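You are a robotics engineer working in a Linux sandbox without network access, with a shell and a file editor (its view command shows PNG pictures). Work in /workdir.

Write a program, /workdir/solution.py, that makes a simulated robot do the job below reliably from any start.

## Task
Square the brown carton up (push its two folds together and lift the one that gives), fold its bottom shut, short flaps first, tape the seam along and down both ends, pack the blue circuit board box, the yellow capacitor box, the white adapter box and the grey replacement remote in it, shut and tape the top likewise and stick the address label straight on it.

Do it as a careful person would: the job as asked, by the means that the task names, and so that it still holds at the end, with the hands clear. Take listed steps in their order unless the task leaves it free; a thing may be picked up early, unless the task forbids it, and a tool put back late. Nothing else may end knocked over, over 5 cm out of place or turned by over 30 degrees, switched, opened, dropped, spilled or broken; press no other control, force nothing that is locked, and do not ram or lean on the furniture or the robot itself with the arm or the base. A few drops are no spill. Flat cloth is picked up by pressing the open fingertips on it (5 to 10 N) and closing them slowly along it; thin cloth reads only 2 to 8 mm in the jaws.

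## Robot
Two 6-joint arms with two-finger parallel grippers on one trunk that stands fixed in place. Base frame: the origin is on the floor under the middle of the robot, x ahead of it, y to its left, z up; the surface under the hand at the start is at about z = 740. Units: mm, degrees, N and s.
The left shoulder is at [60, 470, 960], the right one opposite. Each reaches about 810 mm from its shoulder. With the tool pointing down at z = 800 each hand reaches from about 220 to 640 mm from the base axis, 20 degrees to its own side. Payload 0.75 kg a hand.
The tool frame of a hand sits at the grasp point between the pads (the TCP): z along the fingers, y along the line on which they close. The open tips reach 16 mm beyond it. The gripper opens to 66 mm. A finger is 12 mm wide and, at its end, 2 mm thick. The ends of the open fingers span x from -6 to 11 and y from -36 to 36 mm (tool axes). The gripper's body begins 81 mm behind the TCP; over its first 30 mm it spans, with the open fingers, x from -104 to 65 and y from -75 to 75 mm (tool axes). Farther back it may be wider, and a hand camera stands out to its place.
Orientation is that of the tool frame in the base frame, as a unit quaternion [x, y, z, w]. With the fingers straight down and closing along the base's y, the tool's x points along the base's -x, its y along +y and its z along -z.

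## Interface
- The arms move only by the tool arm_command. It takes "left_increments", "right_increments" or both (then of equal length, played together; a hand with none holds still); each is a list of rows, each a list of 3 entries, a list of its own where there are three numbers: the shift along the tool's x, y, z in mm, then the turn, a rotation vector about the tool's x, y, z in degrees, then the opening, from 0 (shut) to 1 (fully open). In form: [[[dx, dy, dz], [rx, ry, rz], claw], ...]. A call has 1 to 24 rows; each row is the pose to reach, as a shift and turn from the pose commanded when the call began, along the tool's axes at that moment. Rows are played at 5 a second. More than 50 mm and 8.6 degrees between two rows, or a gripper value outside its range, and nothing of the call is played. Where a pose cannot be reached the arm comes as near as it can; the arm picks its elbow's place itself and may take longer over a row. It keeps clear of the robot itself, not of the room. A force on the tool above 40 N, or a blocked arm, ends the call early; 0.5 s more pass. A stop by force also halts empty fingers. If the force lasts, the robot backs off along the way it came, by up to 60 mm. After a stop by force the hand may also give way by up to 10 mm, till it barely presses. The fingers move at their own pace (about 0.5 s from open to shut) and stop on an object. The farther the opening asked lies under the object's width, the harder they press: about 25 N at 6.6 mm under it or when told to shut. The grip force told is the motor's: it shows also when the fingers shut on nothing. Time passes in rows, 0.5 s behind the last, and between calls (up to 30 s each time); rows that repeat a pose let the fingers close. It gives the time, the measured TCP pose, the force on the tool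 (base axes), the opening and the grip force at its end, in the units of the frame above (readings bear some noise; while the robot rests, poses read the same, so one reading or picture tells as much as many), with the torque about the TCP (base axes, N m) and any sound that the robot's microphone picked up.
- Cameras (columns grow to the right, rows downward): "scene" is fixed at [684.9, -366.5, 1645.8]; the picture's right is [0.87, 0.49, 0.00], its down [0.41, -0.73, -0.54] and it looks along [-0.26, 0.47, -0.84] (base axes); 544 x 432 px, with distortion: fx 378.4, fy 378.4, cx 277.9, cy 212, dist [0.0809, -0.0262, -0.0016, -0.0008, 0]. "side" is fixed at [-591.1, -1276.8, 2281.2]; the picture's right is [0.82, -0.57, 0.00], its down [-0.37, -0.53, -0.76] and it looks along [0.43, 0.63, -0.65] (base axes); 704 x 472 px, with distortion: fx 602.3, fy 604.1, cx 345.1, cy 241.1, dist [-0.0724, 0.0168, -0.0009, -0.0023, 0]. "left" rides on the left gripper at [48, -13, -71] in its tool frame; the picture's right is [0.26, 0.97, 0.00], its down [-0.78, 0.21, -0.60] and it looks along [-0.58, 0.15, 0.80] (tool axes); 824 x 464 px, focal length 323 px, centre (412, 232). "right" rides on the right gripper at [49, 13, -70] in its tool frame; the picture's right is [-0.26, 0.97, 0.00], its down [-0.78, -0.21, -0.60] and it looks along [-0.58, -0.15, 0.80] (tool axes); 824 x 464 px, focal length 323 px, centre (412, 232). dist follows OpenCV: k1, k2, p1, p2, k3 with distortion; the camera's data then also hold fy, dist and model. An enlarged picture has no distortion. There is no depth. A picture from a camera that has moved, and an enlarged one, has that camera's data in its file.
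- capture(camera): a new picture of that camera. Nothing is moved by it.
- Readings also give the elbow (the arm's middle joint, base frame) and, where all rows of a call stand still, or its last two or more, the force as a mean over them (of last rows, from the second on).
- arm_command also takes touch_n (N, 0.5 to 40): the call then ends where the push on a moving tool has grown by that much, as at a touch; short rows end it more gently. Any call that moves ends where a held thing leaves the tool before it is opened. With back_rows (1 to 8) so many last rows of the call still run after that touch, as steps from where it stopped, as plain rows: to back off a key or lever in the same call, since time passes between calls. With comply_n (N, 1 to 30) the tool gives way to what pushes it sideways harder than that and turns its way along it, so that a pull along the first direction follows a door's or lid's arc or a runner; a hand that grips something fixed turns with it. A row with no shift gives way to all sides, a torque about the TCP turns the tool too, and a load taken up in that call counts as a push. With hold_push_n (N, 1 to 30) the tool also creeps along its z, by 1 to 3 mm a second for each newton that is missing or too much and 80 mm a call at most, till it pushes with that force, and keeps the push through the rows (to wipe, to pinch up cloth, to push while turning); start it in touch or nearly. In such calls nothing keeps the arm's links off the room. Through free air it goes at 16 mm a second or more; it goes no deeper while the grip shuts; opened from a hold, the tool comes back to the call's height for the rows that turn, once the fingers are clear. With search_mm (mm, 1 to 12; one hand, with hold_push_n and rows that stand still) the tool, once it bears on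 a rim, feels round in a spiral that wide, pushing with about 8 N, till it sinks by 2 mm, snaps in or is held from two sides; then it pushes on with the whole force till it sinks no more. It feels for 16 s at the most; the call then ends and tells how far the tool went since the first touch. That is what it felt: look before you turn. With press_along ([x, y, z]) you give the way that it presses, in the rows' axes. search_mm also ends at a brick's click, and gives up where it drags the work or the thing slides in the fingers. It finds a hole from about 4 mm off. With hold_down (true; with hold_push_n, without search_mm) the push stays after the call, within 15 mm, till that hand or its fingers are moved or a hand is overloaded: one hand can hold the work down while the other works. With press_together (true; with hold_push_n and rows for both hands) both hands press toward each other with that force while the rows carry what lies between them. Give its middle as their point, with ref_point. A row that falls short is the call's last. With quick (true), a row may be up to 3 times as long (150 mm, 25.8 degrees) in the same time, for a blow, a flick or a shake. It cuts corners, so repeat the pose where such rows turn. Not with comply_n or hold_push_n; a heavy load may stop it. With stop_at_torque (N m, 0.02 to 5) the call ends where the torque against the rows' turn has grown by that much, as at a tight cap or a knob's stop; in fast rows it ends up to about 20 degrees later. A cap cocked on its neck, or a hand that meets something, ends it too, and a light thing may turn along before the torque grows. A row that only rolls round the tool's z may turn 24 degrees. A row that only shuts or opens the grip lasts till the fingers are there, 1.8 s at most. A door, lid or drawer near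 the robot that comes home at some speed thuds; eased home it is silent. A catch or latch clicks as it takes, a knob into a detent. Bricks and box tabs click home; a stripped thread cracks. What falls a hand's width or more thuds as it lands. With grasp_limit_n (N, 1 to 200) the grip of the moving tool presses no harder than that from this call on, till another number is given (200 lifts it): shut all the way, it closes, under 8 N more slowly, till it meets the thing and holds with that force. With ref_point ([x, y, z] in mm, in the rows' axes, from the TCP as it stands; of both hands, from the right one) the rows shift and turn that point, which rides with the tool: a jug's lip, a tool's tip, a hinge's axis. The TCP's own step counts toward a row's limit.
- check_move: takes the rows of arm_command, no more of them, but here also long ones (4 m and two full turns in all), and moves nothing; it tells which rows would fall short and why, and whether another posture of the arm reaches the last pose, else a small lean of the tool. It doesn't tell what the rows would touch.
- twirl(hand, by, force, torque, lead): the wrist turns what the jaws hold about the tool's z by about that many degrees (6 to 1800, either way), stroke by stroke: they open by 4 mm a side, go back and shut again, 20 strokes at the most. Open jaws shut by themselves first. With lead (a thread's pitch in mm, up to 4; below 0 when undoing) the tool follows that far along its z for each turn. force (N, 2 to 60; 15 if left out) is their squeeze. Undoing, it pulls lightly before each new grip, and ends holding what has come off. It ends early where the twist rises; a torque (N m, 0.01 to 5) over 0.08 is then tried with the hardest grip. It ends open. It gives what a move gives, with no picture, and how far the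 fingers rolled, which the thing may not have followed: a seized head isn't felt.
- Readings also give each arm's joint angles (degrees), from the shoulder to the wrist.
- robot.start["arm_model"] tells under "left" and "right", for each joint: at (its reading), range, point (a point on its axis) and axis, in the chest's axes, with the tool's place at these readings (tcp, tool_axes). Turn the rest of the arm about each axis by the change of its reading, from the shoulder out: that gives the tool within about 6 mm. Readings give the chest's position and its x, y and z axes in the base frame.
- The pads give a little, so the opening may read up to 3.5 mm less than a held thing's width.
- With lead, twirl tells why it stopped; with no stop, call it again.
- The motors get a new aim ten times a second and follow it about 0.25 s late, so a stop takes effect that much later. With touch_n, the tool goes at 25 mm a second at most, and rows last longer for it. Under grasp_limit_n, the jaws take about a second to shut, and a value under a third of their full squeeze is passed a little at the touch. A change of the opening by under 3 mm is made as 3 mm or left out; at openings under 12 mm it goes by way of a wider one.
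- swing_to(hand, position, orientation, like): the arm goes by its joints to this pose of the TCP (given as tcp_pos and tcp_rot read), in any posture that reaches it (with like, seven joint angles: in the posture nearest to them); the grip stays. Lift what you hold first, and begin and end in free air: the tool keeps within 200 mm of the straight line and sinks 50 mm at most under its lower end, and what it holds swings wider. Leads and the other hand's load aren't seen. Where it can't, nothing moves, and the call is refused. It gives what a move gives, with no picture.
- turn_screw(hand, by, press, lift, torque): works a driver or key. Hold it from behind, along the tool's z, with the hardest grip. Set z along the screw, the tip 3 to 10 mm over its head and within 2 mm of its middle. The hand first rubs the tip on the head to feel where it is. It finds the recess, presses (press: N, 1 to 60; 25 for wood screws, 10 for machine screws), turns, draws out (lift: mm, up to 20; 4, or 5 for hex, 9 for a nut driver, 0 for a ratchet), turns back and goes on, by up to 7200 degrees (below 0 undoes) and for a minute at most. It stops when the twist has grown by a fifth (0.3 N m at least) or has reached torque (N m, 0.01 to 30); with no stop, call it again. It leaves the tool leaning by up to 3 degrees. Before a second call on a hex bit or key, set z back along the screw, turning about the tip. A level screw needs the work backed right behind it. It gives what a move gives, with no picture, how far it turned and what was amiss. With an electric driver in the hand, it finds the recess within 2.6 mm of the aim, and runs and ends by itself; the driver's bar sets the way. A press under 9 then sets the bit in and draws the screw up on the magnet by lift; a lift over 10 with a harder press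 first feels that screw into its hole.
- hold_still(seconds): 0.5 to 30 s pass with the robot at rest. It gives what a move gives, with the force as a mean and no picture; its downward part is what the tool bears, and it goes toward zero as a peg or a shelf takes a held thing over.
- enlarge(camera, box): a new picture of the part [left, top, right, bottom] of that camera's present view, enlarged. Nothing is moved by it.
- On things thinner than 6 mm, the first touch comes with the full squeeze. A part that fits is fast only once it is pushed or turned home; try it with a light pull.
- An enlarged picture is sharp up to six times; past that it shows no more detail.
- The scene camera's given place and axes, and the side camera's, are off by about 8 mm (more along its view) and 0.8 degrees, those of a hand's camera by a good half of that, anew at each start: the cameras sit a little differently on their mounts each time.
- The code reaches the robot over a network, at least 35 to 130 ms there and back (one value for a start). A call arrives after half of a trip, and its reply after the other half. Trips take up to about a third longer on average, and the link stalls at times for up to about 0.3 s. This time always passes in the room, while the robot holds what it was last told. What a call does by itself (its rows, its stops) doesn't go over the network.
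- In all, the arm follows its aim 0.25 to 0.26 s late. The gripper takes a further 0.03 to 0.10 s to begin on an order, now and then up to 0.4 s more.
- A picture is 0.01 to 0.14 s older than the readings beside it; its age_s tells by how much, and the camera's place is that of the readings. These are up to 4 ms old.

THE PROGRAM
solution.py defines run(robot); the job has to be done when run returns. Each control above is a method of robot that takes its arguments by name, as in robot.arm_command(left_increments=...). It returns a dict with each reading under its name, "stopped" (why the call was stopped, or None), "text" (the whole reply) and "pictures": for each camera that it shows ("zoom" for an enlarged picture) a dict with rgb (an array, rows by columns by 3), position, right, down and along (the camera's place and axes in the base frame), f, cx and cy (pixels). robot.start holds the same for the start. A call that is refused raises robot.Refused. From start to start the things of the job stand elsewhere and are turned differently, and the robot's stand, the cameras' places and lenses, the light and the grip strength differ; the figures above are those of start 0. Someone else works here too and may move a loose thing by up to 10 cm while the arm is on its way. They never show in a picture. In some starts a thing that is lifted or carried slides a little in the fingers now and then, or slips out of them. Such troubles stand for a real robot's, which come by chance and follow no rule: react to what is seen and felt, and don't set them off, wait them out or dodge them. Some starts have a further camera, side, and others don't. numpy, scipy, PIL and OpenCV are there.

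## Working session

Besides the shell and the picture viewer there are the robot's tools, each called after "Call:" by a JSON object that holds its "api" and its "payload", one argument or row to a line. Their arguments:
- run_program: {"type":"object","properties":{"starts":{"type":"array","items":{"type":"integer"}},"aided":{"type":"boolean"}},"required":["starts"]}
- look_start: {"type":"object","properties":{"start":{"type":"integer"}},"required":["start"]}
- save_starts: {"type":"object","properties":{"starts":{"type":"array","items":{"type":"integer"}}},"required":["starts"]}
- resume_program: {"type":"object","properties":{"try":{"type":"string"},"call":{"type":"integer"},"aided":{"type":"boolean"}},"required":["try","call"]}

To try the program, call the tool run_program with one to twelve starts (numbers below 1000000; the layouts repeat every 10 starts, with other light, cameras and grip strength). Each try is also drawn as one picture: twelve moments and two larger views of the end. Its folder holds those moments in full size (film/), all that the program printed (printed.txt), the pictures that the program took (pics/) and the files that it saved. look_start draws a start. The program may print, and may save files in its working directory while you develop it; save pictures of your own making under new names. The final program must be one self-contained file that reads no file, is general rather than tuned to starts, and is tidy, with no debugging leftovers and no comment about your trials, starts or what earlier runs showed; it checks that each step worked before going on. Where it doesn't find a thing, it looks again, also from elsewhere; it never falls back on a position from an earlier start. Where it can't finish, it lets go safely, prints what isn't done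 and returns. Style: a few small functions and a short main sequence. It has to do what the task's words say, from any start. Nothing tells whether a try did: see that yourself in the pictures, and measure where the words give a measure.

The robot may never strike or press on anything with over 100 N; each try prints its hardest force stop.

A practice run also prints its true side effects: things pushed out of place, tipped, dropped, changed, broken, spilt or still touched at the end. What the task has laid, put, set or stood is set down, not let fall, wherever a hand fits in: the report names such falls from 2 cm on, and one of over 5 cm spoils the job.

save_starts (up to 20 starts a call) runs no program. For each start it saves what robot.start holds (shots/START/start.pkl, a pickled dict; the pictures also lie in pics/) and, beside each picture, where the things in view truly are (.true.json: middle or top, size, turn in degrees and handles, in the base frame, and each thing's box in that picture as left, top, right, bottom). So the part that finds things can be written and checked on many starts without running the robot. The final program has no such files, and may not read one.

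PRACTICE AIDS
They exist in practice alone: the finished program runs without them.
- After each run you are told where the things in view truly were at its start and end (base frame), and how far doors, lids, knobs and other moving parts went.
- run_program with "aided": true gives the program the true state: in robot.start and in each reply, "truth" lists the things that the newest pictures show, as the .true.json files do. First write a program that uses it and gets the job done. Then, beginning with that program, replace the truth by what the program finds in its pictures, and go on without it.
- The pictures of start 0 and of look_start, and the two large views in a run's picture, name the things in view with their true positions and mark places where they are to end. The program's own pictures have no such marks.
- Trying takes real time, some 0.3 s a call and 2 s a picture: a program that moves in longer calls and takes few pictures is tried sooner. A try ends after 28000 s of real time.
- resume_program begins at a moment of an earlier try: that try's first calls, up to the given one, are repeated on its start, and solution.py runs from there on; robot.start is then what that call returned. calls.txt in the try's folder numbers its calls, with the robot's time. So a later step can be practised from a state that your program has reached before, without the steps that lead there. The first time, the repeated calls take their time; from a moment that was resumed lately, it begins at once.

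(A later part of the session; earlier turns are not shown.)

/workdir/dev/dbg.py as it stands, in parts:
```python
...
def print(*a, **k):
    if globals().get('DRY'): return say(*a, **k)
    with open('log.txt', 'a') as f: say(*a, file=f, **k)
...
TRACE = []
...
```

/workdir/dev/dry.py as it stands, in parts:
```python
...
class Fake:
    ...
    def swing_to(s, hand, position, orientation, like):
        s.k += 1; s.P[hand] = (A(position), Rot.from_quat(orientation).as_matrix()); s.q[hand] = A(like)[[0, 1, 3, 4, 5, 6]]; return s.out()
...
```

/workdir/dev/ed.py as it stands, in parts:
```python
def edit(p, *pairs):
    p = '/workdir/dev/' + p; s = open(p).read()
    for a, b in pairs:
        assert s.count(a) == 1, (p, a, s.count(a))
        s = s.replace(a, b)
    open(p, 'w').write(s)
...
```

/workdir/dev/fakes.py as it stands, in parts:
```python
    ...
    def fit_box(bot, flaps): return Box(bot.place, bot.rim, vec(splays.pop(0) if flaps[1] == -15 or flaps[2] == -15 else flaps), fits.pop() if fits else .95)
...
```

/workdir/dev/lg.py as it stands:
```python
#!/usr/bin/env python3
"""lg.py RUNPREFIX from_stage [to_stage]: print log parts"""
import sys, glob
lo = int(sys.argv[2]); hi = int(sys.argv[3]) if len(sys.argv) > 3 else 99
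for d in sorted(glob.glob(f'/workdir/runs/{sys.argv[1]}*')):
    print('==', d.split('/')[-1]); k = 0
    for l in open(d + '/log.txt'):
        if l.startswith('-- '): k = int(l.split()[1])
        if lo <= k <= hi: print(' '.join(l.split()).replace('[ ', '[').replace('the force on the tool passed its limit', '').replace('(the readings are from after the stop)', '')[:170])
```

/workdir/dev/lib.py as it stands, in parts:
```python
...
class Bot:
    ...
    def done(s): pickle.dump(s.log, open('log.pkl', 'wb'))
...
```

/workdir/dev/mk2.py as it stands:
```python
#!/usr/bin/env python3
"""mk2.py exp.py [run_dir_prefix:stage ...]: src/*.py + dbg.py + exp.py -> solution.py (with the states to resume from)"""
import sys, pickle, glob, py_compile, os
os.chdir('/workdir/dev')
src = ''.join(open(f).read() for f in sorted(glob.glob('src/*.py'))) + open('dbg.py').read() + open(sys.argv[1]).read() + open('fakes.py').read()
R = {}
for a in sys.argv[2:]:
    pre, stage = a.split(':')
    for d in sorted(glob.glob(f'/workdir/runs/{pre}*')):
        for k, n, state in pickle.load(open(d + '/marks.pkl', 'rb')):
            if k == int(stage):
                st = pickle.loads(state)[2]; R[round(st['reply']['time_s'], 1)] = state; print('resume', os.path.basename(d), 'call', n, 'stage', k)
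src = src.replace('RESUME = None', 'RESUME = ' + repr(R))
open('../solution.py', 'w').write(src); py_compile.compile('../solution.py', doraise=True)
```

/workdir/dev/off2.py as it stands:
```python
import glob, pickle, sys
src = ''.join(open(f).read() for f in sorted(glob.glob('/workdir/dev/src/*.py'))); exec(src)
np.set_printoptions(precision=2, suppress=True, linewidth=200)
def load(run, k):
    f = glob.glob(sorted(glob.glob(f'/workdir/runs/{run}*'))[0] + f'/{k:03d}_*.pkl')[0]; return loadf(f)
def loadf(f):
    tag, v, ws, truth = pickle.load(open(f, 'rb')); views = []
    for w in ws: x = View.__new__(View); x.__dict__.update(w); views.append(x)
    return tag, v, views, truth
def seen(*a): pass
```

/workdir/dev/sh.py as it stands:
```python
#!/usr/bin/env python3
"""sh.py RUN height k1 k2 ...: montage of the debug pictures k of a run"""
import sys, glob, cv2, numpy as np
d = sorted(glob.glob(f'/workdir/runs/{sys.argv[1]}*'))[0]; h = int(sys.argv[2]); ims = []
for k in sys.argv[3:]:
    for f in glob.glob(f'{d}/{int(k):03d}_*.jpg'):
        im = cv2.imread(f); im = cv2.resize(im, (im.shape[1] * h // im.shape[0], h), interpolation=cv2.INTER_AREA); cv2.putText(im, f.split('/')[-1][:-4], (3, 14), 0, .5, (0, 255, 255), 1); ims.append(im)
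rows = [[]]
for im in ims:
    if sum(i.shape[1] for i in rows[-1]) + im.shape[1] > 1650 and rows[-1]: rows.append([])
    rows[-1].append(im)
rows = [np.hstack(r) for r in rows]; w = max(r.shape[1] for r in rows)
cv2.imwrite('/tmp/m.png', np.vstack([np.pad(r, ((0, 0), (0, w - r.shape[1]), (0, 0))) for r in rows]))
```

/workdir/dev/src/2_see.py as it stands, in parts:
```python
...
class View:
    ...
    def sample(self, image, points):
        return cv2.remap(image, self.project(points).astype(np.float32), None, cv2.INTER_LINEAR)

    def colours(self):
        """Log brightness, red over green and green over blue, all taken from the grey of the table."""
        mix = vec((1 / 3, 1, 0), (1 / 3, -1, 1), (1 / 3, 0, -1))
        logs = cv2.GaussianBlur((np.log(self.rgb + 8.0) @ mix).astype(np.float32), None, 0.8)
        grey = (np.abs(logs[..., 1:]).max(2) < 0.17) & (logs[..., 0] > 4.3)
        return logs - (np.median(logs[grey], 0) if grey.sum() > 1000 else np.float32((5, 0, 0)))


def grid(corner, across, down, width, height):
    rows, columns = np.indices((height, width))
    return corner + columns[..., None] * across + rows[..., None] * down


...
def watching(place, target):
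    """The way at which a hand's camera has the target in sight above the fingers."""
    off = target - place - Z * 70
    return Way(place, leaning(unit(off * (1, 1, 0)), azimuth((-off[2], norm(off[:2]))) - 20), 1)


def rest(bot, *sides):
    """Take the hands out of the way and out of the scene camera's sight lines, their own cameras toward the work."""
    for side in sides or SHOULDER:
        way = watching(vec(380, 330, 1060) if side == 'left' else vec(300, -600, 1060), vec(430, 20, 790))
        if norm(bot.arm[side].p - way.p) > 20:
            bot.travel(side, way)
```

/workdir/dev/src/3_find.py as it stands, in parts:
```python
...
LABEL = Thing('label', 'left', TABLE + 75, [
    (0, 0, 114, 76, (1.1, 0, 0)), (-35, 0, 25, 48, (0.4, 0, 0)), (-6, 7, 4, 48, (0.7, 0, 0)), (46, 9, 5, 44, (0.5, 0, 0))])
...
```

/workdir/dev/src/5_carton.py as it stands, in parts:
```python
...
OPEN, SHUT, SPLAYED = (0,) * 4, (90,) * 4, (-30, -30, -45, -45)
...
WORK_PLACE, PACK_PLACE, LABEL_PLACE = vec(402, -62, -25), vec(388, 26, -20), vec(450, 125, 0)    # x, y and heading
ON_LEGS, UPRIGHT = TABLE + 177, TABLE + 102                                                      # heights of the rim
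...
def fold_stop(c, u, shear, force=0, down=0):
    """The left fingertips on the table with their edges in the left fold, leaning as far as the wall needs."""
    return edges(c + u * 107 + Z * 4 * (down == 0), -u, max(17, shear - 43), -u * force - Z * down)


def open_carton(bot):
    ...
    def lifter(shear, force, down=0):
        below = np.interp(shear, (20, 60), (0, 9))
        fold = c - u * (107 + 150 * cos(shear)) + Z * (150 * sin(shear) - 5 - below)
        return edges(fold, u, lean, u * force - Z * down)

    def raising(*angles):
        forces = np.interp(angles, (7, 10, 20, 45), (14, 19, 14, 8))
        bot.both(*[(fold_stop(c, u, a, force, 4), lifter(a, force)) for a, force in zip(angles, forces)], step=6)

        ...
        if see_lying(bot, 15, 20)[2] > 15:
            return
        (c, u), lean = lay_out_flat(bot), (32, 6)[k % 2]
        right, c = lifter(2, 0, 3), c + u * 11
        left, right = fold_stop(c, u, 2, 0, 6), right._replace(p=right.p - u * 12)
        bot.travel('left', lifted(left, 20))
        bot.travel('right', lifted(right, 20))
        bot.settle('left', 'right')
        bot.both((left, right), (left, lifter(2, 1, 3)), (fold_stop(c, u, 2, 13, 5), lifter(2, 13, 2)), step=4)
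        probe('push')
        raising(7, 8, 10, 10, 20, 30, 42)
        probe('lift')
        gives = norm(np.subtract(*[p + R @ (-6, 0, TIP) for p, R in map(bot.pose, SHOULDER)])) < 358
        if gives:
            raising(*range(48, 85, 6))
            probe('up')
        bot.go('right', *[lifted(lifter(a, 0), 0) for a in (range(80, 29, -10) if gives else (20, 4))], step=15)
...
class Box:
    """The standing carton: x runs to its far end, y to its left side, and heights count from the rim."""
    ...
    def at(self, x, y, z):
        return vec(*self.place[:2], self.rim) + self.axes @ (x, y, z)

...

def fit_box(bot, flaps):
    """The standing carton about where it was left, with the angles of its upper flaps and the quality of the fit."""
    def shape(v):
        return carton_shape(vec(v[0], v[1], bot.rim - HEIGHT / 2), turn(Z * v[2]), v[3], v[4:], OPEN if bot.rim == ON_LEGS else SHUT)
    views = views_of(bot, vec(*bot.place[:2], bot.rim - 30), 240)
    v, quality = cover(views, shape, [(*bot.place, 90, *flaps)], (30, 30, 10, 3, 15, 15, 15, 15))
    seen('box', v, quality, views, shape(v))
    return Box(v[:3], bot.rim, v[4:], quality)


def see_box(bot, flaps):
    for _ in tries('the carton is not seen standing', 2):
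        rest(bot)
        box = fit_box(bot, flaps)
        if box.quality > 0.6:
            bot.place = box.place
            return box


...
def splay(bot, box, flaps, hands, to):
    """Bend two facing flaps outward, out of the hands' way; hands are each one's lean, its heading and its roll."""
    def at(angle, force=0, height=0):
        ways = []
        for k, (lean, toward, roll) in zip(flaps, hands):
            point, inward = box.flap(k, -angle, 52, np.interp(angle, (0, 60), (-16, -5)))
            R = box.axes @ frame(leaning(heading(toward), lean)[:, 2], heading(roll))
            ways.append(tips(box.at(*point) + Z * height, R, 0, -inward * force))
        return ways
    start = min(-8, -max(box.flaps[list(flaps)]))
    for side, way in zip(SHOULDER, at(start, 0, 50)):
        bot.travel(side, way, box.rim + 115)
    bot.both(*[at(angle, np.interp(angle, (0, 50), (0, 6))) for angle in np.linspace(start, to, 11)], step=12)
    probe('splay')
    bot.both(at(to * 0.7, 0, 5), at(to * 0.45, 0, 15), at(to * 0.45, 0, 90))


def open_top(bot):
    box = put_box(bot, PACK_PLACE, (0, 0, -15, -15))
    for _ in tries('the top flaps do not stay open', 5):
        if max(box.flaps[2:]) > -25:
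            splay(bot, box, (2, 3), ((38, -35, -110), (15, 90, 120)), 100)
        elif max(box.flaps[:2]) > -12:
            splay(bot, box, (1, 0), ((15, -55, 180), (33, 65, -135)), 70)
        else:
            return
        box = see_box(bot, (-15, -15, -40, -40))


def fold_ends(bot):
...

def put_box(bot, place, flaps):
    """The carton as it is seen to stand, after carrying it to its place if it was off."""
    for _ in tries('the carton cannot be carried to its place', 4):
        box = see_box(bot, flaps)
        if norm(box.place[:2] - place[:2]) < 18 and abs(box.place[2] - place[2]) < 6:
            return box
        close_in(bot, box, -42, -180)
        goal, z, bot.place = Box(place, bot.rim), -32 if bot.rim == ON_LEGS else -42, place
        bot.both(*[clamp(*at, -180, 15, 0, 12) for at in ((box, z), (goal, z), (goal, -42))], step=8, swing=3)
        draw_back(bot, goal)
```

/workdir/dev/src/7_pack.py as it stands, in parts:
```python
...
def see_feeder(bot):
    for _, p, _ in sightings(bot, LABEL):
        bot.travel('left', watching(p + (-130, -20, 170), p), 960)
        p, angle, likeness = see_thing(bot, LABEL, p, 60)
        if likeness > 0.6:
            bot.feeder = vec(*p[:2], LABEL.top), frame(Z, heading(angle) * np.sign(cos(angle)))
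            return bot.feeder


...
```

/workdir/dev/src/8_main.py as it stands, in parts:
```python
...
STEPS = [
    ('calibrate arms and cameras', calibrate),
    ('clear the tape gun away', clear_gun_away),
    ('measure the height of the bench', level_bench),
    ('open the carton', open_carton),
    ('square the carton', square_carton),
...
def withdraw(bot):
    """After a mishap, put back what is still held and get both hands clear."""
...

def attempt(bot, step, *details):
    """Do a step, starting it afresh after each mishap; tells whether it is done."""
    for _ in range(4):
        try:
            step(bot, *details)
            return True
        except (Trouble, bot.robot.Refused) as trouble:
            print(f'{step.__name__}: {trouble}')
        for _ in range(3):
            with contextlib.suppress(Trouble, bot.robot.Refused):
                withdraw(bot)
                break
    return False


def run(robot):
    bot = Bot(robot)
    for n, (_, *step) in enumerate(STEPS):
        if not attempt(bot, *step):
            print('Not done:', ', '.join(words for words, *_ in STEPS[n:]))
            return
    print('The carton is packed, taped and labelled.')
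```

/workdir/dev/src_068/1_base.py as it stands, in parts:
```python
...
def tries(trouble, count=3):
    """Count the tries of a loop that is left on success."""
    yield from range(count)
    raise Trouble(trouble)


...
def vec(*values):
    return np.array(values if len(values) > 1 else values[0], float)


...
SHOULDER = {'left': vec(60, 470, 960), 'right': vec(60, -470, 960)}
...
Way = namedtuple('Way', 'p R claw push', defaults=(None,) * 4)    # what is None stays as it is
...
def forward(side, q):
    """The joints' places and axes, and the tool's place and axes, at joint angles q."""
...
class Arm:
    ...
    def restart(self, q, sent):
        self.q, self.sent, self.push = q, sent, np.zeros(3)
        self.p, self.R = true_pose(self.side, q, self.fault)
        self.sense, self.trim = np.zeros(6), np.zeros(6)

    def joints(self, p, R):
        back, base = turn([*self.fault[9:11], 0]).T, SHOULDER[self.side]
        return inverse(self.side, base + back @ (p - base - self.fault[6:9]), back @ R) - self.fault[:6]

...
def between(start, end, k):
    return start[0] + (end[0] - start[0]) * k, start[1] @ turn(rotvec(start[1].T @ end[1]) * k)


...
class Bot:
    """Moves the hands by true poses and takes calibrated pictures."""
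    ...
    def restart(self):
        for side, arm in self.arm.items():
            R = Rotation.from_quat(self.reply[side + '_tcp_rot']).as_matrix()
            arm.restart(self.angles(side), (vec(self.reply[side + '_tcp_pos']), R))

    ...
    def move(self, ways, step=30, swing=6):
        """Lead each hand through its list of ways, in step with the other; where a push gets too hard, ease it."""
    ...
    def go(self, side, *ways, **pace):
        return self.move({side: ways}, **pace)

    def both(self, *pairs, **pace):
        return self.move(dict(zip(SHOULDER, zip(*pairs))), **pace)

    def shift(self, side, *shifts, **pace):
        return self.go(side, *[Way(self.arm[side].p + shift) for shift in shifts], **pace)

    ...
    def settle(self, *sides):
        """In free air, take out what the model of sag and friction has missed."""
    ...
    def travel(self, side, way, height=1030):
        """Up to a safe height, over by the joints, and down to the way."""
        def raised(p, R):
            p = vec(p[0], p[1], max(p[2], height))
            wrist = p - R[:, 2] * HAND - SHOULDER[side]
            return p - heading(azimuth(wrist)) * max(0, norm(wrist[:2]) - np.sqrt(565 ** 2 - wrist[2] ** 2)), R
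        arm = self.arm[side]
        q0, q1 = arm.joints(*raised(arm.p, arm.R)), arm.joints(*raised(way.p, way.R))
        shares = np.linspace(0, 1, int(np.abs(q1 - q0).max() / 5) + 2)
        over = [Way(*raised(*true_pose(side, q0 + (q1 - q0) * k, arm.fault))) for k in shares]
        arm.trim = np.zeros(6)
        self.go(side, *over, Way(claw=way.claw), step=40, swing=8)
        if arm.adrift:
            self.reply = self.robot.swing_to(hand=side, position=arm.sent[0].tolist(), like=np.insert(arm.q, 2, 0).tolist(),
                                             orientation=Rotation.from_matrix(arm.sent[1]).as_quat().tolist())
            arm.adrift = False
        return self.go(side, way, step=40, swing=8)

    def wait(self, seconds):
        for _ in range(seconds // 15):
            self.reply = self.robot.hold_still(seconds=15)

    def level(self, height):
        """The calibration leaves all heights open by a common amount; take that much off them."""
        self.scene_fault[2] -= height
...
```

```bash
cd /workdir/dev; ./lg.py 069 0 | sed -e 's/\(bb\|fb\|lb\|rb\|bt\|ft\|lt\|rt\|w\)\(90\|89\) *//g' | cut -c1-150; ./sh.py 069 250 4 5 7 8 9 11 12
```

```text
== 069_start0
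-- 19 once
1 1792s box [450.2 121.3 -0.6 90.7 92.6 90.9 90.5 89.7] q0.93 3 | c[453 46 792]y-180t90 
2 1809s label_r200 [595.8 455.9 820. 4.8] q0.92 1 | addres[603 457 815]y-85.0t0
3 1815s label_r60 [597.4 456.2 819.8 4.9] q0.90 1 | addres[603 457 815]y-85.0t0
4 1830s open r:e[0 1 12]F[-2 -3 1]w66 c[453 46 792]y-180t90 addres[603 457 815]y-85.0t0 label [629 460 777]y-85.0t0 
5 1832s pinch r:e[0 2 11]F[-2 -2 1]w66 c[453 46 792]y-180t90 addres[604 457 816]y-85.0t0 label [629 460 777]y-85.0t0 
6 1834s pull r:e[0 2 11]F[-2 -1 1]w66 c[453 46 792]y-180t90 addres[597 457 820]y-85.0t10 label [629 460 777]y-85.0t0 
7 1838s pull r:e[0 2 11]F[-1 -1 1]w66 c[453 46 792]y-180t90 addres[567 455 822]y-85.0t8 label [629 460 777]y-85.0t0 
8 1843s off r:e[-1 2 10]F[-1 -1 0]w66 c[453 46 792]y-180t90 addres[482 447 940]y-84.0t31 
9 1860s laid l:e[1 -1 3]F[-4 0 -1]w0 r:e[2 0 9]F[0 -1 1]w66 c[453 46 792]y-180t90 addres[457 93 855]y-90.0t1 
10 1860s label_r40 [453.2 90.7 850.5 356.3] q0.64 1 | addres[457 93 855]y-90.0t1
11 1876s out l:e[2 0 -1]F[3 -8 -4]w13 r:e[1 0 2]F[-1 -2 13]w0 c[454 45 792]y-180t90 addres[456 92 846]y-90.0t3 
12 1913s label_r60 [450.1 92.7 849.9 0.2] q0.64 1 | addres[456 92 845]y-90.0t0
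```

View /tmp/m.png

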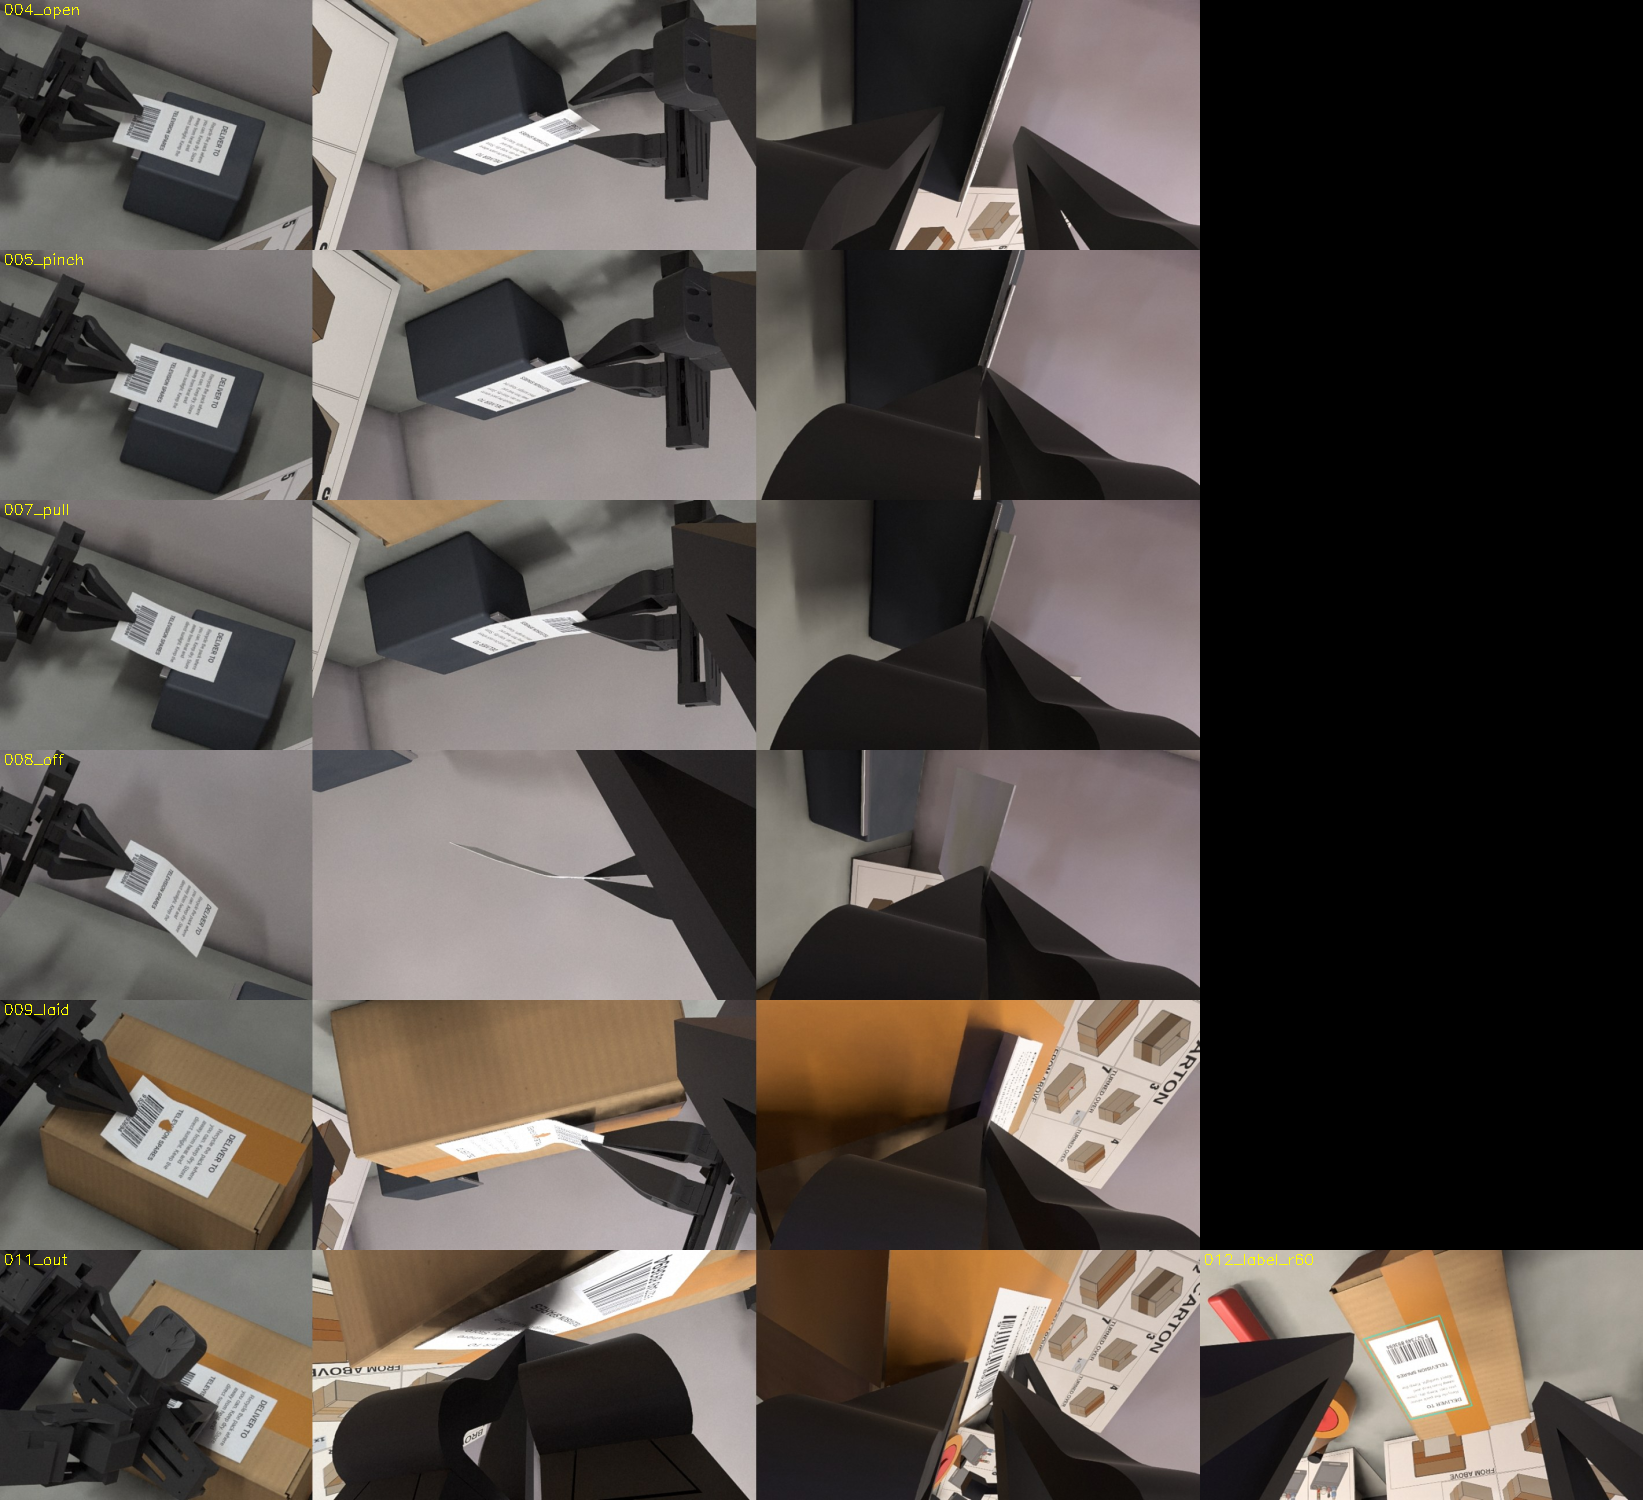

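```bash
cd /workdir/dev
cat > t2.py <<'E'
exec(open('/workdir/dev/off2.py').read())
Q = []; seen = lambda tag, v, q, *a: Q.append((v, q))
class B: rim = UPRIGHT
for run, ks, dz in (('068_start4', (148, 150, 152, 154), 8), ('068_start0', (55, 57, 59), 1)):
  for k in ks:
    tag, v0, views, truth = load(run, k); b = B(); b.place = v0[:3]
    for w in views: w.place = w.place + Z * dz
    views_of = lambda *a: views
    print(run, k, v0, [(n[13:19], t['now']) for n, t in truth.items() if 'top flap' in n])
    for g in (OPEN, (-15, -15, -40, -40)):
        fit_box(b, g); print('   ', Q[-1][0], round(Q[-1][1], 2))
E
python3 t2.py; ./sh.py 068_start4 330 150 152
```

```text
068_start4 148 [384.03  22.9  -19.3   91.12   5.96   9.3    6.86  13.71] [('back t', 0.3), ('front ', -0.6), ('left t', 0.0), ('right ', 0.0)]
    [384.93  24.98 -19.54  91.2    2.81   4.18   2.23   2.11] 0.94
    [385.52  25.61 -19.52  91.17   2.81   3.52   2.68 -39.5 ] 0.94
068_start4 150 [394.94  35.36 -20.06  91.15   6.22   5.85 -37.66 -57.55] [('back t', -1.4), ('front ', -1.2), ('right ', 0.3), ('left t', 0.0)]
    [396.18  38.3  -20.87  91.05   3.07   3.86   1.2   -0.02] 0.95
    [396.02  38.22 -20.6   90.99   2.51   2.99   1.05 -43.92] 0.94
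068_start4 152 [331.7   65.94 -16.03  91.23   5.68  -0.31   5.09 -49.2 ] [('right ', -1.4), ('back t', -1.3), ('front ', -1.2), ('left t', 0.0)]
    [331.62  67.81 -16.05  90.74   1.84  -0.9    0.6   -0.47] 0.94
    [332.34  67.65 -15.58  91.06   2.35  -1.1   -0.02 -33.82] 0.93
068_start4 154 [333.31  91.85 -17.97  90.89   6.47   0.45 -35.45 -39.62] [('back t', -1.4), ('front ', -1.2), ('right ', 0.0), ('left t', 0.0)]
    [332.83  96.02 -19.72  91.4    1.96   0.81   0.82  -0.73] 0.95
    [333.57  95.48 -18.81  91.34   1.83   0.23  -0.02 -37.86] 0.94
068_start0 55 [388.95  25.14 -20.22  91.57   5.51   1.65   1.98   4.12] [('back t', 0.4), ('front ', 0.6), ('left t', -0.0), ('right ', 0.0)]
    [388.54  24.79 -19.88  91.35   4.29   1.53   1.34   3.29] 0.96
    [388.66  25.34 -20.24  91.64   4.26   1.74   1.63  -0.44] 0.96
068_start0 57 [387.85  27.64 -20.09  91.58   4.48   0.65 -39.9  -38.49] [('back t', -41.4), ('front ', -37.4), ('right ', 0.0), ('left t', -0.0)]
    [387.99  27.44 -20.06  91.25   4.27   0.46 -38.78 -37.79] 0.96
    [387.92  27.62 -20.55  91.53   4.03   0.34 -39.89 -38.2 ] 0.96
068_start0 59 [384.78  30.25 -19.89  91.33 -26.   -28.56 -39.9  -37.86] [('right ', -28.2), ('left t', -25.9), ('front ', -37.3), ('back t', -41.3)]
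    [384.47  30.2  -19.26  91.12 -22.87 -27.41 -38.76 -10.16] 0.94
    [384.58  30.83 -20.03  91.39 -25.43 -27.38 -39.3  -38.13] 0.95
```

View /tmp/m.png

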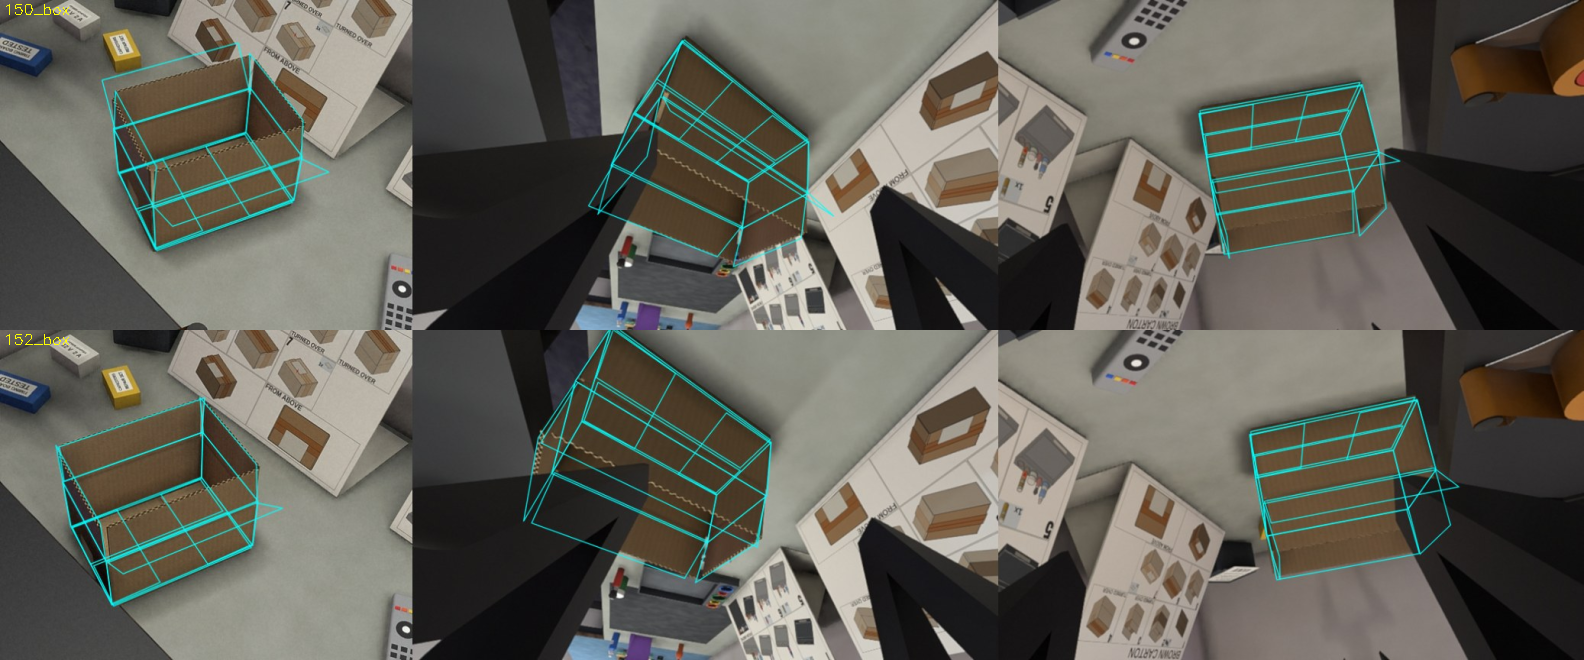

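```bash
cd /workdir/dev; cat > x4.py <<'E'
STAGES = [s[1:] for s in STEPS][1:]
HEAR = True
def once(bot):
    box = put_box(bot, PACK_PLACE, (0, 0, -15, -15))
    TRACE.append(1)
    splay(bot, box, (2, 3), ((38, -35, -110), (15, 90, 120)), 100)
    TRACE.clear()
def travel(self, *a, _t=Bot.travel, **k):
    keep = TRACE[:]; TRACE.clear(); _t(self, *a, **k); TRACE.extend(keep)
Bot.travel = travel
STAGES[9:] = [(once,)]
E
./mk2.py x4.py 068_start4:9
```

```text
resume 068_start4 call 910 stage 9
```

Call:
{"api": "resume_program", "payload": {
  "try": "068_start4",
  "call": 910,
  "aided": true
}}

```text
start 4: the program ran to its end; ended at 1781 s after 43 calls; force stops 0; side effects: so gun is still touched; picture: runs/070_start4/film.png
truly, at the start (base frame, mm): brown carton middle [346.0, 217.0, 742.0], turned -85.0 degrees; blue circuit board box middle [347.0, 505.0, 753.0], turned 112.0 degrees; brown carton inside top [301.0, 213.0, 818.0], turned -85.0 degrees; yellow capacitor box middle [499.0, 377.0, 755.0], turned 68.0 degrees; white adapter box middle [491.0, 510.0, 757.0], turned -87.0 degrees; grey replacement remote middle [446.0, -279.0, 749.0], turned -151.0 degrees; address label middle [638.0, 473.0, 815.0], turned -58.0 degrees; brown carton back bottom flap middle [270.0, 60.0, 751.0], turned to 0.0 degrees (shut 90.0, open 0.0); brown carton right bottom flap middle [277.0, 25.0, 744.0], turned to -0.0 degrees (shut 90.0, open 0.0); brown carton back wall middle [359.0, 68.0, 751.0], turned to 178.0 degrees (shut 90.0, open 0.0); brown carton back top flap middle [447.0, 75.0, 751.0], turned to 0.0 degrees (shut 90.0, open 0.0); red tape gun middle [414.0, -108.0, 769.0], turned -6.0 degrees; brown carton front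 bottom flap middle [257.0, 209.0, 742.0], turned to 0.0 degrees (shut 90.0, open 0.0); brown carton left bottom flap middle [258.0, 245.0, 748.0], turned to 0.0 degrees (shut 90.0, open 0.0); brown carton left wall middle [343.0, 252.0, 748.0], turned to 2.0 degrees (shut 90.0, open 0.0); brown carton front top flap middle [434.0, 225.0, 742.0], turned to 0.0 degrees (shut 90.0, open 0.0)
truly, at the end (base frame, mm): brown carton middle [361.0, -1.0, 792.0], turned 157.0 degrees; blue circuit board box middle [347.0, 505.0, 753.0], turned 112.0 degrees; yellow capacitor box middle [499.0, 377.0, 755.0], turned 68.0 degrees; white adapter box middle [491.0, 510.0, 757.0], turned -87.0 degrees; grey replacement remote middle [446.0, -279.0, 749.0], turned -151.0 degrees; address label middle [638.0, 473.0, 815.0], turned -58.0 degrees; brown carton back top flap middle [421.0, 142.0, 881.0], turned to -1.1 degrees (shut 90.0, open 0.0); brown carton front top flap middle [361.0, -1.0, 881.0], turned to -0.9 degrees (shut 90.0, open 0.0); brown carton right top flap middle [287.0, 115.0, 877.0], turned to -1.5 degrees (shut 90.0, open 0.0); brown carton left top flap middle [494.0, 26.0, 877.0], turned to 0.0 degrees (shut 90.0, open 0.0); brown carton back wall middle [421.0, 141.0, 792.0], turned to 90.8 degrees (shut 90.0, open 0.0); brown carton right wall middle [288.0, 115.0, 792.0], turned to 89.2 degrees (shut 90.0, open 0.0); brown carton left wall middle [494.0, 26.0, 792.0], turned to 89.2 degrees (shut 90.0, open 0.0); brown carton back bottom flap middle [406.0, 106.0, 742.0], turned to 90.1 degrees (shut 90.0, open 0.0); brown carton right bottom flap middle [324.0, 100.0, 746.0], turned to 89.9 degrees (shut 90.0, open 0.0); brown carton left bottom flap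 middle [459.0, 41.0, 746.0], turned to 89.9 degrees (shut 90.0, open 0.0)
truly, parts that move: brown carton back bottom flap turns from 90 (shut) to 0 (open) degrees: 0 at the start, -2.5 to 90.3 on the way, 90.1 at the end; brown carton right bottom flap turns from 90 (shut) to 0 (open) degrees: -0 at the start, -0 to 140.4 on the way, 89.9 at the end; brown carton back wall turns from 90 (shut) to 0 (open) degrees: 178 at the start, 45 to 178 on the way, 90.8 at the end; brown carton back top flap turns from 90 (shut) to 0 (open) degrees: 0 at the start, -2.8 to 0.4 on the way, -1.1 at the end; brown carton front bottom flap turns from 90 (shut) to 0 (open) degrees: 0 at the start, -1.4 to 90.3 on the way, 90.2 at the end; brown carton left bottom flap turns from 90 (shut) to 0 (open) degrees: 0 at the start, 0 to 137.9 on the way, 89.9 at the end; brown carton left wall turns from 90 (shut) to 0 (open) degrees: 2 at the start, 2 to 135 on the way, 89.2 at the end; brown carton front top flap turns from 90 (shut) to 0 (open) degrees: 0 at the start, -0.9 to 2.5 on the way, -0.9 at the end
```

```bash
cd /workdir/dev; ./lg.py 070 0 | sed -e 's/\(bb\|fb\|lb\|rb\|w\)\(90\|89\) *//g' | cut -c1-150; ./sh.py 070 400 2 3 4 5 6 7
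```

```text
== 070_start4
-- 9 once
1 1741s box [383.7 23. -19.7 91.5 6.1 10.2 6.4 13.5] q0.94 3 | c[356 -45 792]y161t90 
2 1768s t l:e[1 -2 6]F[2 -1 3]w0 r:e[-1 2 17]F[2 2 4]w0 c[356 -45 792]y161t90 
3 1769s t l:e[2 -2 4]F[6 -7 -2]w0 r:e[0 3 11]F[7 9 1]w0 c[356 -45 792]y161t90 
4 1770s t l:e[2 0 4]F[6 -8 -2]w0 r:e[1 1 10]F[7 10 0]w0 c[356 -43 795]y161t91 
5 1771s t l:e[3 1 5]F[6 -8 0]w0 r:e[1 -1 8]F[7 9 1]w0 c[355 -36 799]y159t93 
6 1772s t l:e[3 1 8]F[4 -6 3]w0 r:e[2 -1 7]F[7 8 1]w0 c[357 -31 810]y159t97 
7 1773s t l:e[5 2 12]F[3 -2 8]w0 r:e[1 -3 4]F[6 8 0]w0 c[359 -27 820]y159t101 
8 1774s t l:e[8 4 10]F[1 4 15]w0 r:e[0 -3 2]F[5 8 -1]w0 c[363 -17 837]y159t108 
9 1775s t l:e[4 3 0]F[2 -2 2]w0 r:e[-1 -2 2]F[6 8 -1]w0 c[368 -4 853]y159t116 
10 1776s t l:e[1 2 -2]F[1 -2 4]w0 r:e[-1 -2 2]F[3 4 3]w0 c[371 3 860]y159t119 
11 1777s t l:e[1 2 -1]F[2 0 4]w0 r:e[-1 -1 5]F[1 2 4]w0 c[376 10 865]y161t122 
12 1778s t l:e[1 1 1]F[3 -2 3]w0 r:e[0 0 5]F[1 2 4]w0 c[380 13 873]y162t126 
13 1778s splay l:e[1 1 1]F[3 -2 3]w0 r:e[0 0 5]F[1 2 4]w0 c[380 13 873]y162t126 
14 1779s t l:e[0 -2 5]F[-1 1 -5]w0 r:e[0 2 8]F[0 -1 -5]w0 c[373 -13 849]y163t113 
15 1780s t l:e[1 0 5]F[-1 2 -5]w0 r:e[0 1 12]F[-5 -8 -2]w0 c[361 -1 792]y157t90 
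16 1781s t l:e[0 -1 2]F[0 0 -6]w0 r:e[-1 0 8]F[0 0 -4]w0 c[361 -1 792]y157t90 
```

View /tmp/m.png

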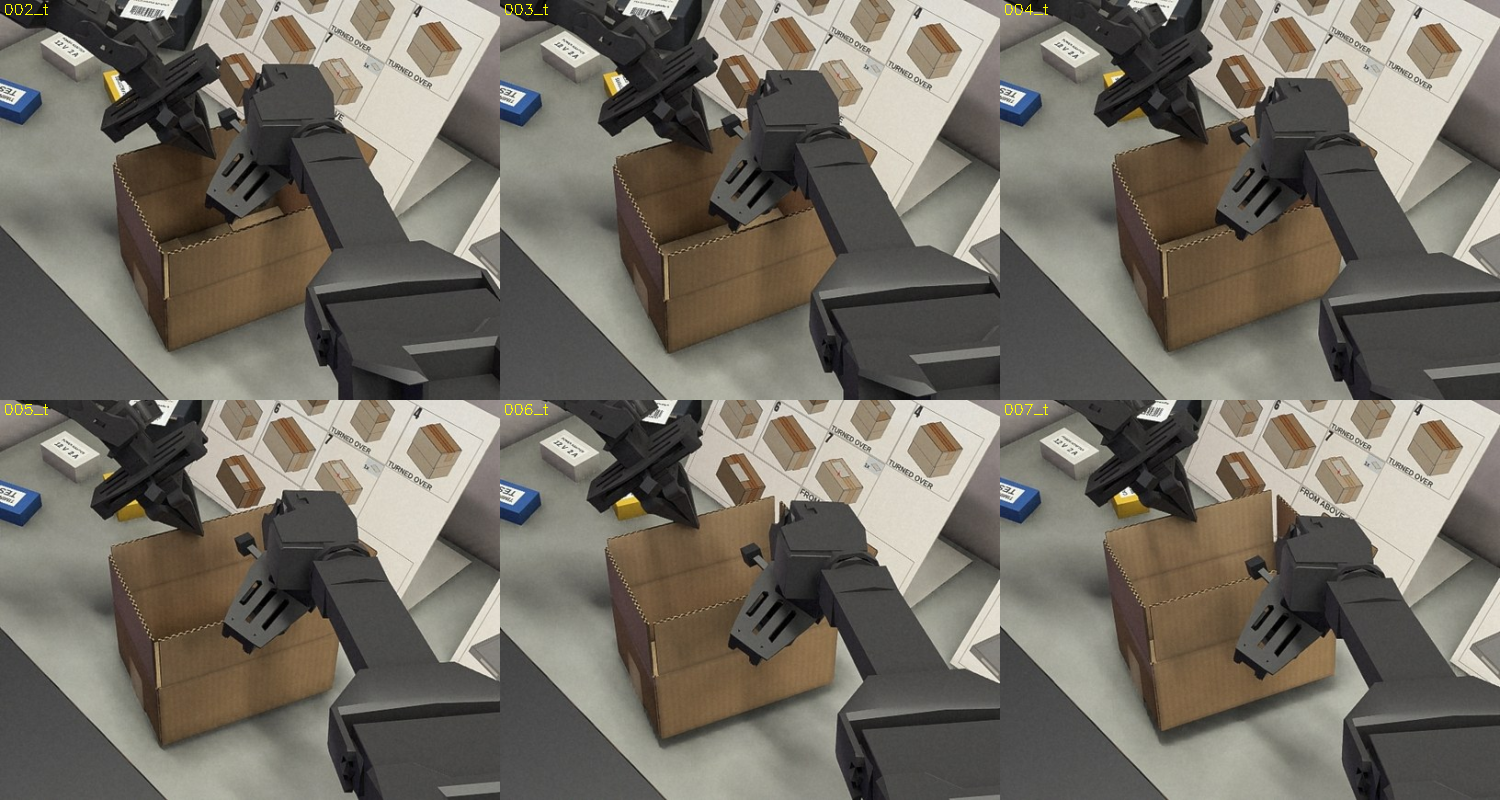

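```bash
cd /workdir/dev
cat > /tmp/e.py <<'E'
exec(open('/workdir/dev/ed.py').read())
edit('src/1_base.py', ("""        if arm.adrift:
            self.reply = self.robot.swing_to(hand=side, position=arm.sent[0].tolist(), like=np.insert(arm.q, 2, 0).tolist(),
                                             orientation=Rotation.from_matrix(arm.sent[1]).as_quat().tolist())
            arm.adrift = False
        return self.go(side, way, step=40, swing=8)
""", """        if arm.adrift:
            self.swing(side, arm.q)
        self.go(side, way, step=40, swing=8)

    def swing(self, side, q):
        \"\"\"Let the robot find its own way to a posture.\"\"\"
        p, R = forward(side, q)[2:]
        self.reply = self.robot.swing_to(hand=side, position=p.tolist(), orientation=Rotation.from_matrix(R).as_quat().tolist(),
                                         like=np.insert(q, 2, 0).tolist())
        self.arm[side].restart(q, (p, R))
        self.arm[side].adrift = False
"""), ("        return self.move({side: ways}, **pace)", "        self.move({side: ways}, **pace)"),
 ("        return self.move(dict(zip(SHOULDER, zip(*pairs))), **pace)", "        self.move(dict(zip(SHOULDER, zip(*pairs))), **pace)"),
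 ("        return self.go(side, *[Way(self.arm[side].p + shift)", "        self.go(side, *[Way(self.arm[side].p + shift)"))
between('src/2_see.py', "def rest(bot, *sides):", None, '''# The hands rest out of the way and out of the scene camera's sight lines, their own cameras toward the work.
RESTING = {'left': watching(vec(380, 330, 1060), vec(430, 20, 790)), 'right': watching(vec(300, -600, 1060), vec(430, 20, 790))}


def rest(bot, *sides):
    for side in sides or SHOULDER:
        if norm(bot.arm[side].p - RESTING[side].p) > 20:
            bot.travel(side, RESTING[side])
''')
edit('src/5_carton.py',
 ("def fit_box(bot, flaps):\n    \"\"\"The standing carton about where it was left, with the angles of its upper flaps and the quality of the fit.\"\"\"",
  "def fit_box(bot, *flaps):\n    \"\"\"The standing carton about where it was left, given one or more guesses at the angles of its upper flaps.\"\"\""),
 ("[(*bot.place, 90, *flaps)]", "[(*bot.place, 90, *angles) for angles in flaps]"),
 ("def see_box(bot, flaps):", "def see_box(bot, *flaps):"), ("box = fit_box(bot, flaps)", "box = fit_box(bot, *flaps)"),
 ("def put_box(bot, place, flaps):", "def put_box(bot, place, *flaps):"), ("box = see_box(bot, flaps)", "box = see_box(bot, *flaps)"),
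 ("""    box = put_box(bot, PACK_PLACE, (0, 0, -15, -15))
    for _ in tries('the top flaps do not stay open', 5):
""", """    for _ in tries('the top flaps do not stay open', 6):
        box = put_box(bot, PACK_PLACE, OPEN, (0, 0, -40, -40), SPLAYED)
"""), ("""            return
        box = see_box(bot, (-15, -15, -40, -40))
""", "            return\n"),
 ("""    for side, way in zip(SHOULDER, at(start, 0, 50)):
        bot.travel(side, way, box.rim + 115)
""", """    for side, way in zip(SHOULDER, at(start, 0, 36)):
        bot.travel(side, way, box.rim + 125)
    bot.settle('left', 'right')
"""),
 ("forces = np.interp(angles, (7, 10, 20, 45), (14, 19, 14, 8))", "forces = np.interp(angles, (7, 10, 20, 45), (14 + k, 19 + k, 14 + k, 8))"),
 ("(fold_stop(c, u, 2, 13, 5), lifter(2, 13, 2))", "(fold_stop(c, u, 2, 13 + k, 5 + k), lifter(2, 13 + k, 2))"),
 ("fold_stop(c, u, a, force, 4), lifter(a, force)", "fold_stop(c, u, a, force, 4 + k), lifter(a, force)"))
edit('src/7_pack.py', ("bot.feeder = vec(*p[:2], LABEL.top), frame", "bot.feeder = vec(*p[:2], (2 * p[2] + LABEL.top) / 3), frame"))
between('src/8_main.py', "def attempt(", "def run(", '''def recover(bot):
    """Withdraw; if that fails again and again, leave the way out to the robot."""
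    for _ in range(3):
        with contextlib.suppress(Trouble, bot.robot.Refused):
            return withdraw(bot)
    for side, way in RESTING.items():
        with contextlib.suppress(Trouble, bot.robot.Refused):
            bot.swing(side, bot.arm[side].joints(way.p, way.R))


def attempt(bot, step, *details):
    """Do a step, starting it afresh after each mishap; tells whether it is done."""
    for _ in range(4):
        try:
            step(bot, *details)
            return True
        except (Trouble, bot.robot.Refused) as trouble:
            print(f'{step.__name__}: {trouble}')
            recover(bot)
    return False


''')
E
python3 /tmp/e.py; cat > t2.py <<'E'
exec(open('/workdir/dev/off2.py').read())
Q = []; seen = lambda tag, v, q, *a: Q.append((v, q))
class B: rim = UPRIGHT
import re
for d in sorted(glob.glob('/workdir/runs/06[78]*')):
    L = open(d + '/log.txt').read()
    m = re.search(r'open_top\n(.*?)(\n-- |$)', L, re.S)
    if not m: continue
    for k in [int(x) for x in re.findall(r'^(\d+) \d+s box', m[1], re.M)][:3]:
        tag, v0, views, truth = load(d.split('/')[-1], k); b = B(); b.place = v0[:3]
        for w in views: w.place = w.place + Z * (8 if '8_start4' in d else 0)
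        views_of = lambda *a: views; fit_box(b, OPEN, (0, 0, -40, -40), SPLAYED)
        print(d[-10:], k, Q[-1][0][4:], [truth.get(f'brown carton {n} top flap', {}).get('now') for n in ('left', 'right', 'back', 'front')], flush=True)
for run, ks in (('068_start0', (51, 52, 120, 121)), ('068_start4', (144, 145))):
    for k in ks:
        L = open(glob.glob(f'/workdir/runs/{run}')[0] + '/log.txt').read()
        kb = max(int(x) for x in re.findall(r'^(\d+) \d+s box', L, re.M) if int(x) < k); v = load(run, kb)[1]
        box_ = Box(v[:3], ON_LEGS if k < 100 or '4' in run[-1] else UPRIGHT); view = load(run, k)[2][0]; end = -1 if k - kb == 2 else 1
        red = view.sample(view.colours(), grid(box_.at(112 * end, -60, 0), box_.y, -Z * 5, 121, 17))[..., 1]
        print(run, k, end, np.round(100 * (red[:, 48:73].mean(1) - np.c_[red[:, :18], red[:, -18:]].mean(1))).astype(int))
E
timeout 550 python3 t2.py
```

```text
068_start0 55 [5.26 1.88 2.12 4.79] [-0.0, 0.0, 0.4, 0.6]
068_start0 57 [  4.94   0.44 -40.26 -38.41] [-0.0, 0.0, -41.4, -37.4]
068_start0 59 [-25.38 -28.13 -40.04 -38.06] [-25.9, -28.2, -41.3, -37.3]
068_start4 148 [2.81 4.18 2.23 2.11] [0.0, 0.0, 0.3, -0.6]
068_start4 150 [ 3.07  3.86  1.2  -0.02] [0.0, 0.3, -1.4, -1.2]
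068_start4 152 [ 1.84 -0.9   0.6  -0.47] [0.0, -1.4, -1.3, -1.2]
068_start0 51 -1 [ 2 33 23 22 21 21 22 21 21 21 21 20 20  3 -1 -1 -2]
068_start0 52 1 [19 20 15 14 13 13 12 12 12 12 12 13 12  2  0  0 -1]
068_start0 120 -1 [ 6 33 21 20 20 20 18 18 16 15 12 11 10  1  0  0  1]
068_start0 121 1 [15 16 14 13 14 14 13 13 13 13 13 12 12 13 12 11 12]
068_start4 144 -1 [17 13 25 23 20 20  8 -1 -2 -2 -2 -2 -2 -2 -2 -2 -2]
068_start4 145 1 [19 17 14 15 13 13 12 12 12 11 11 11 11 11 10  0  1]
```

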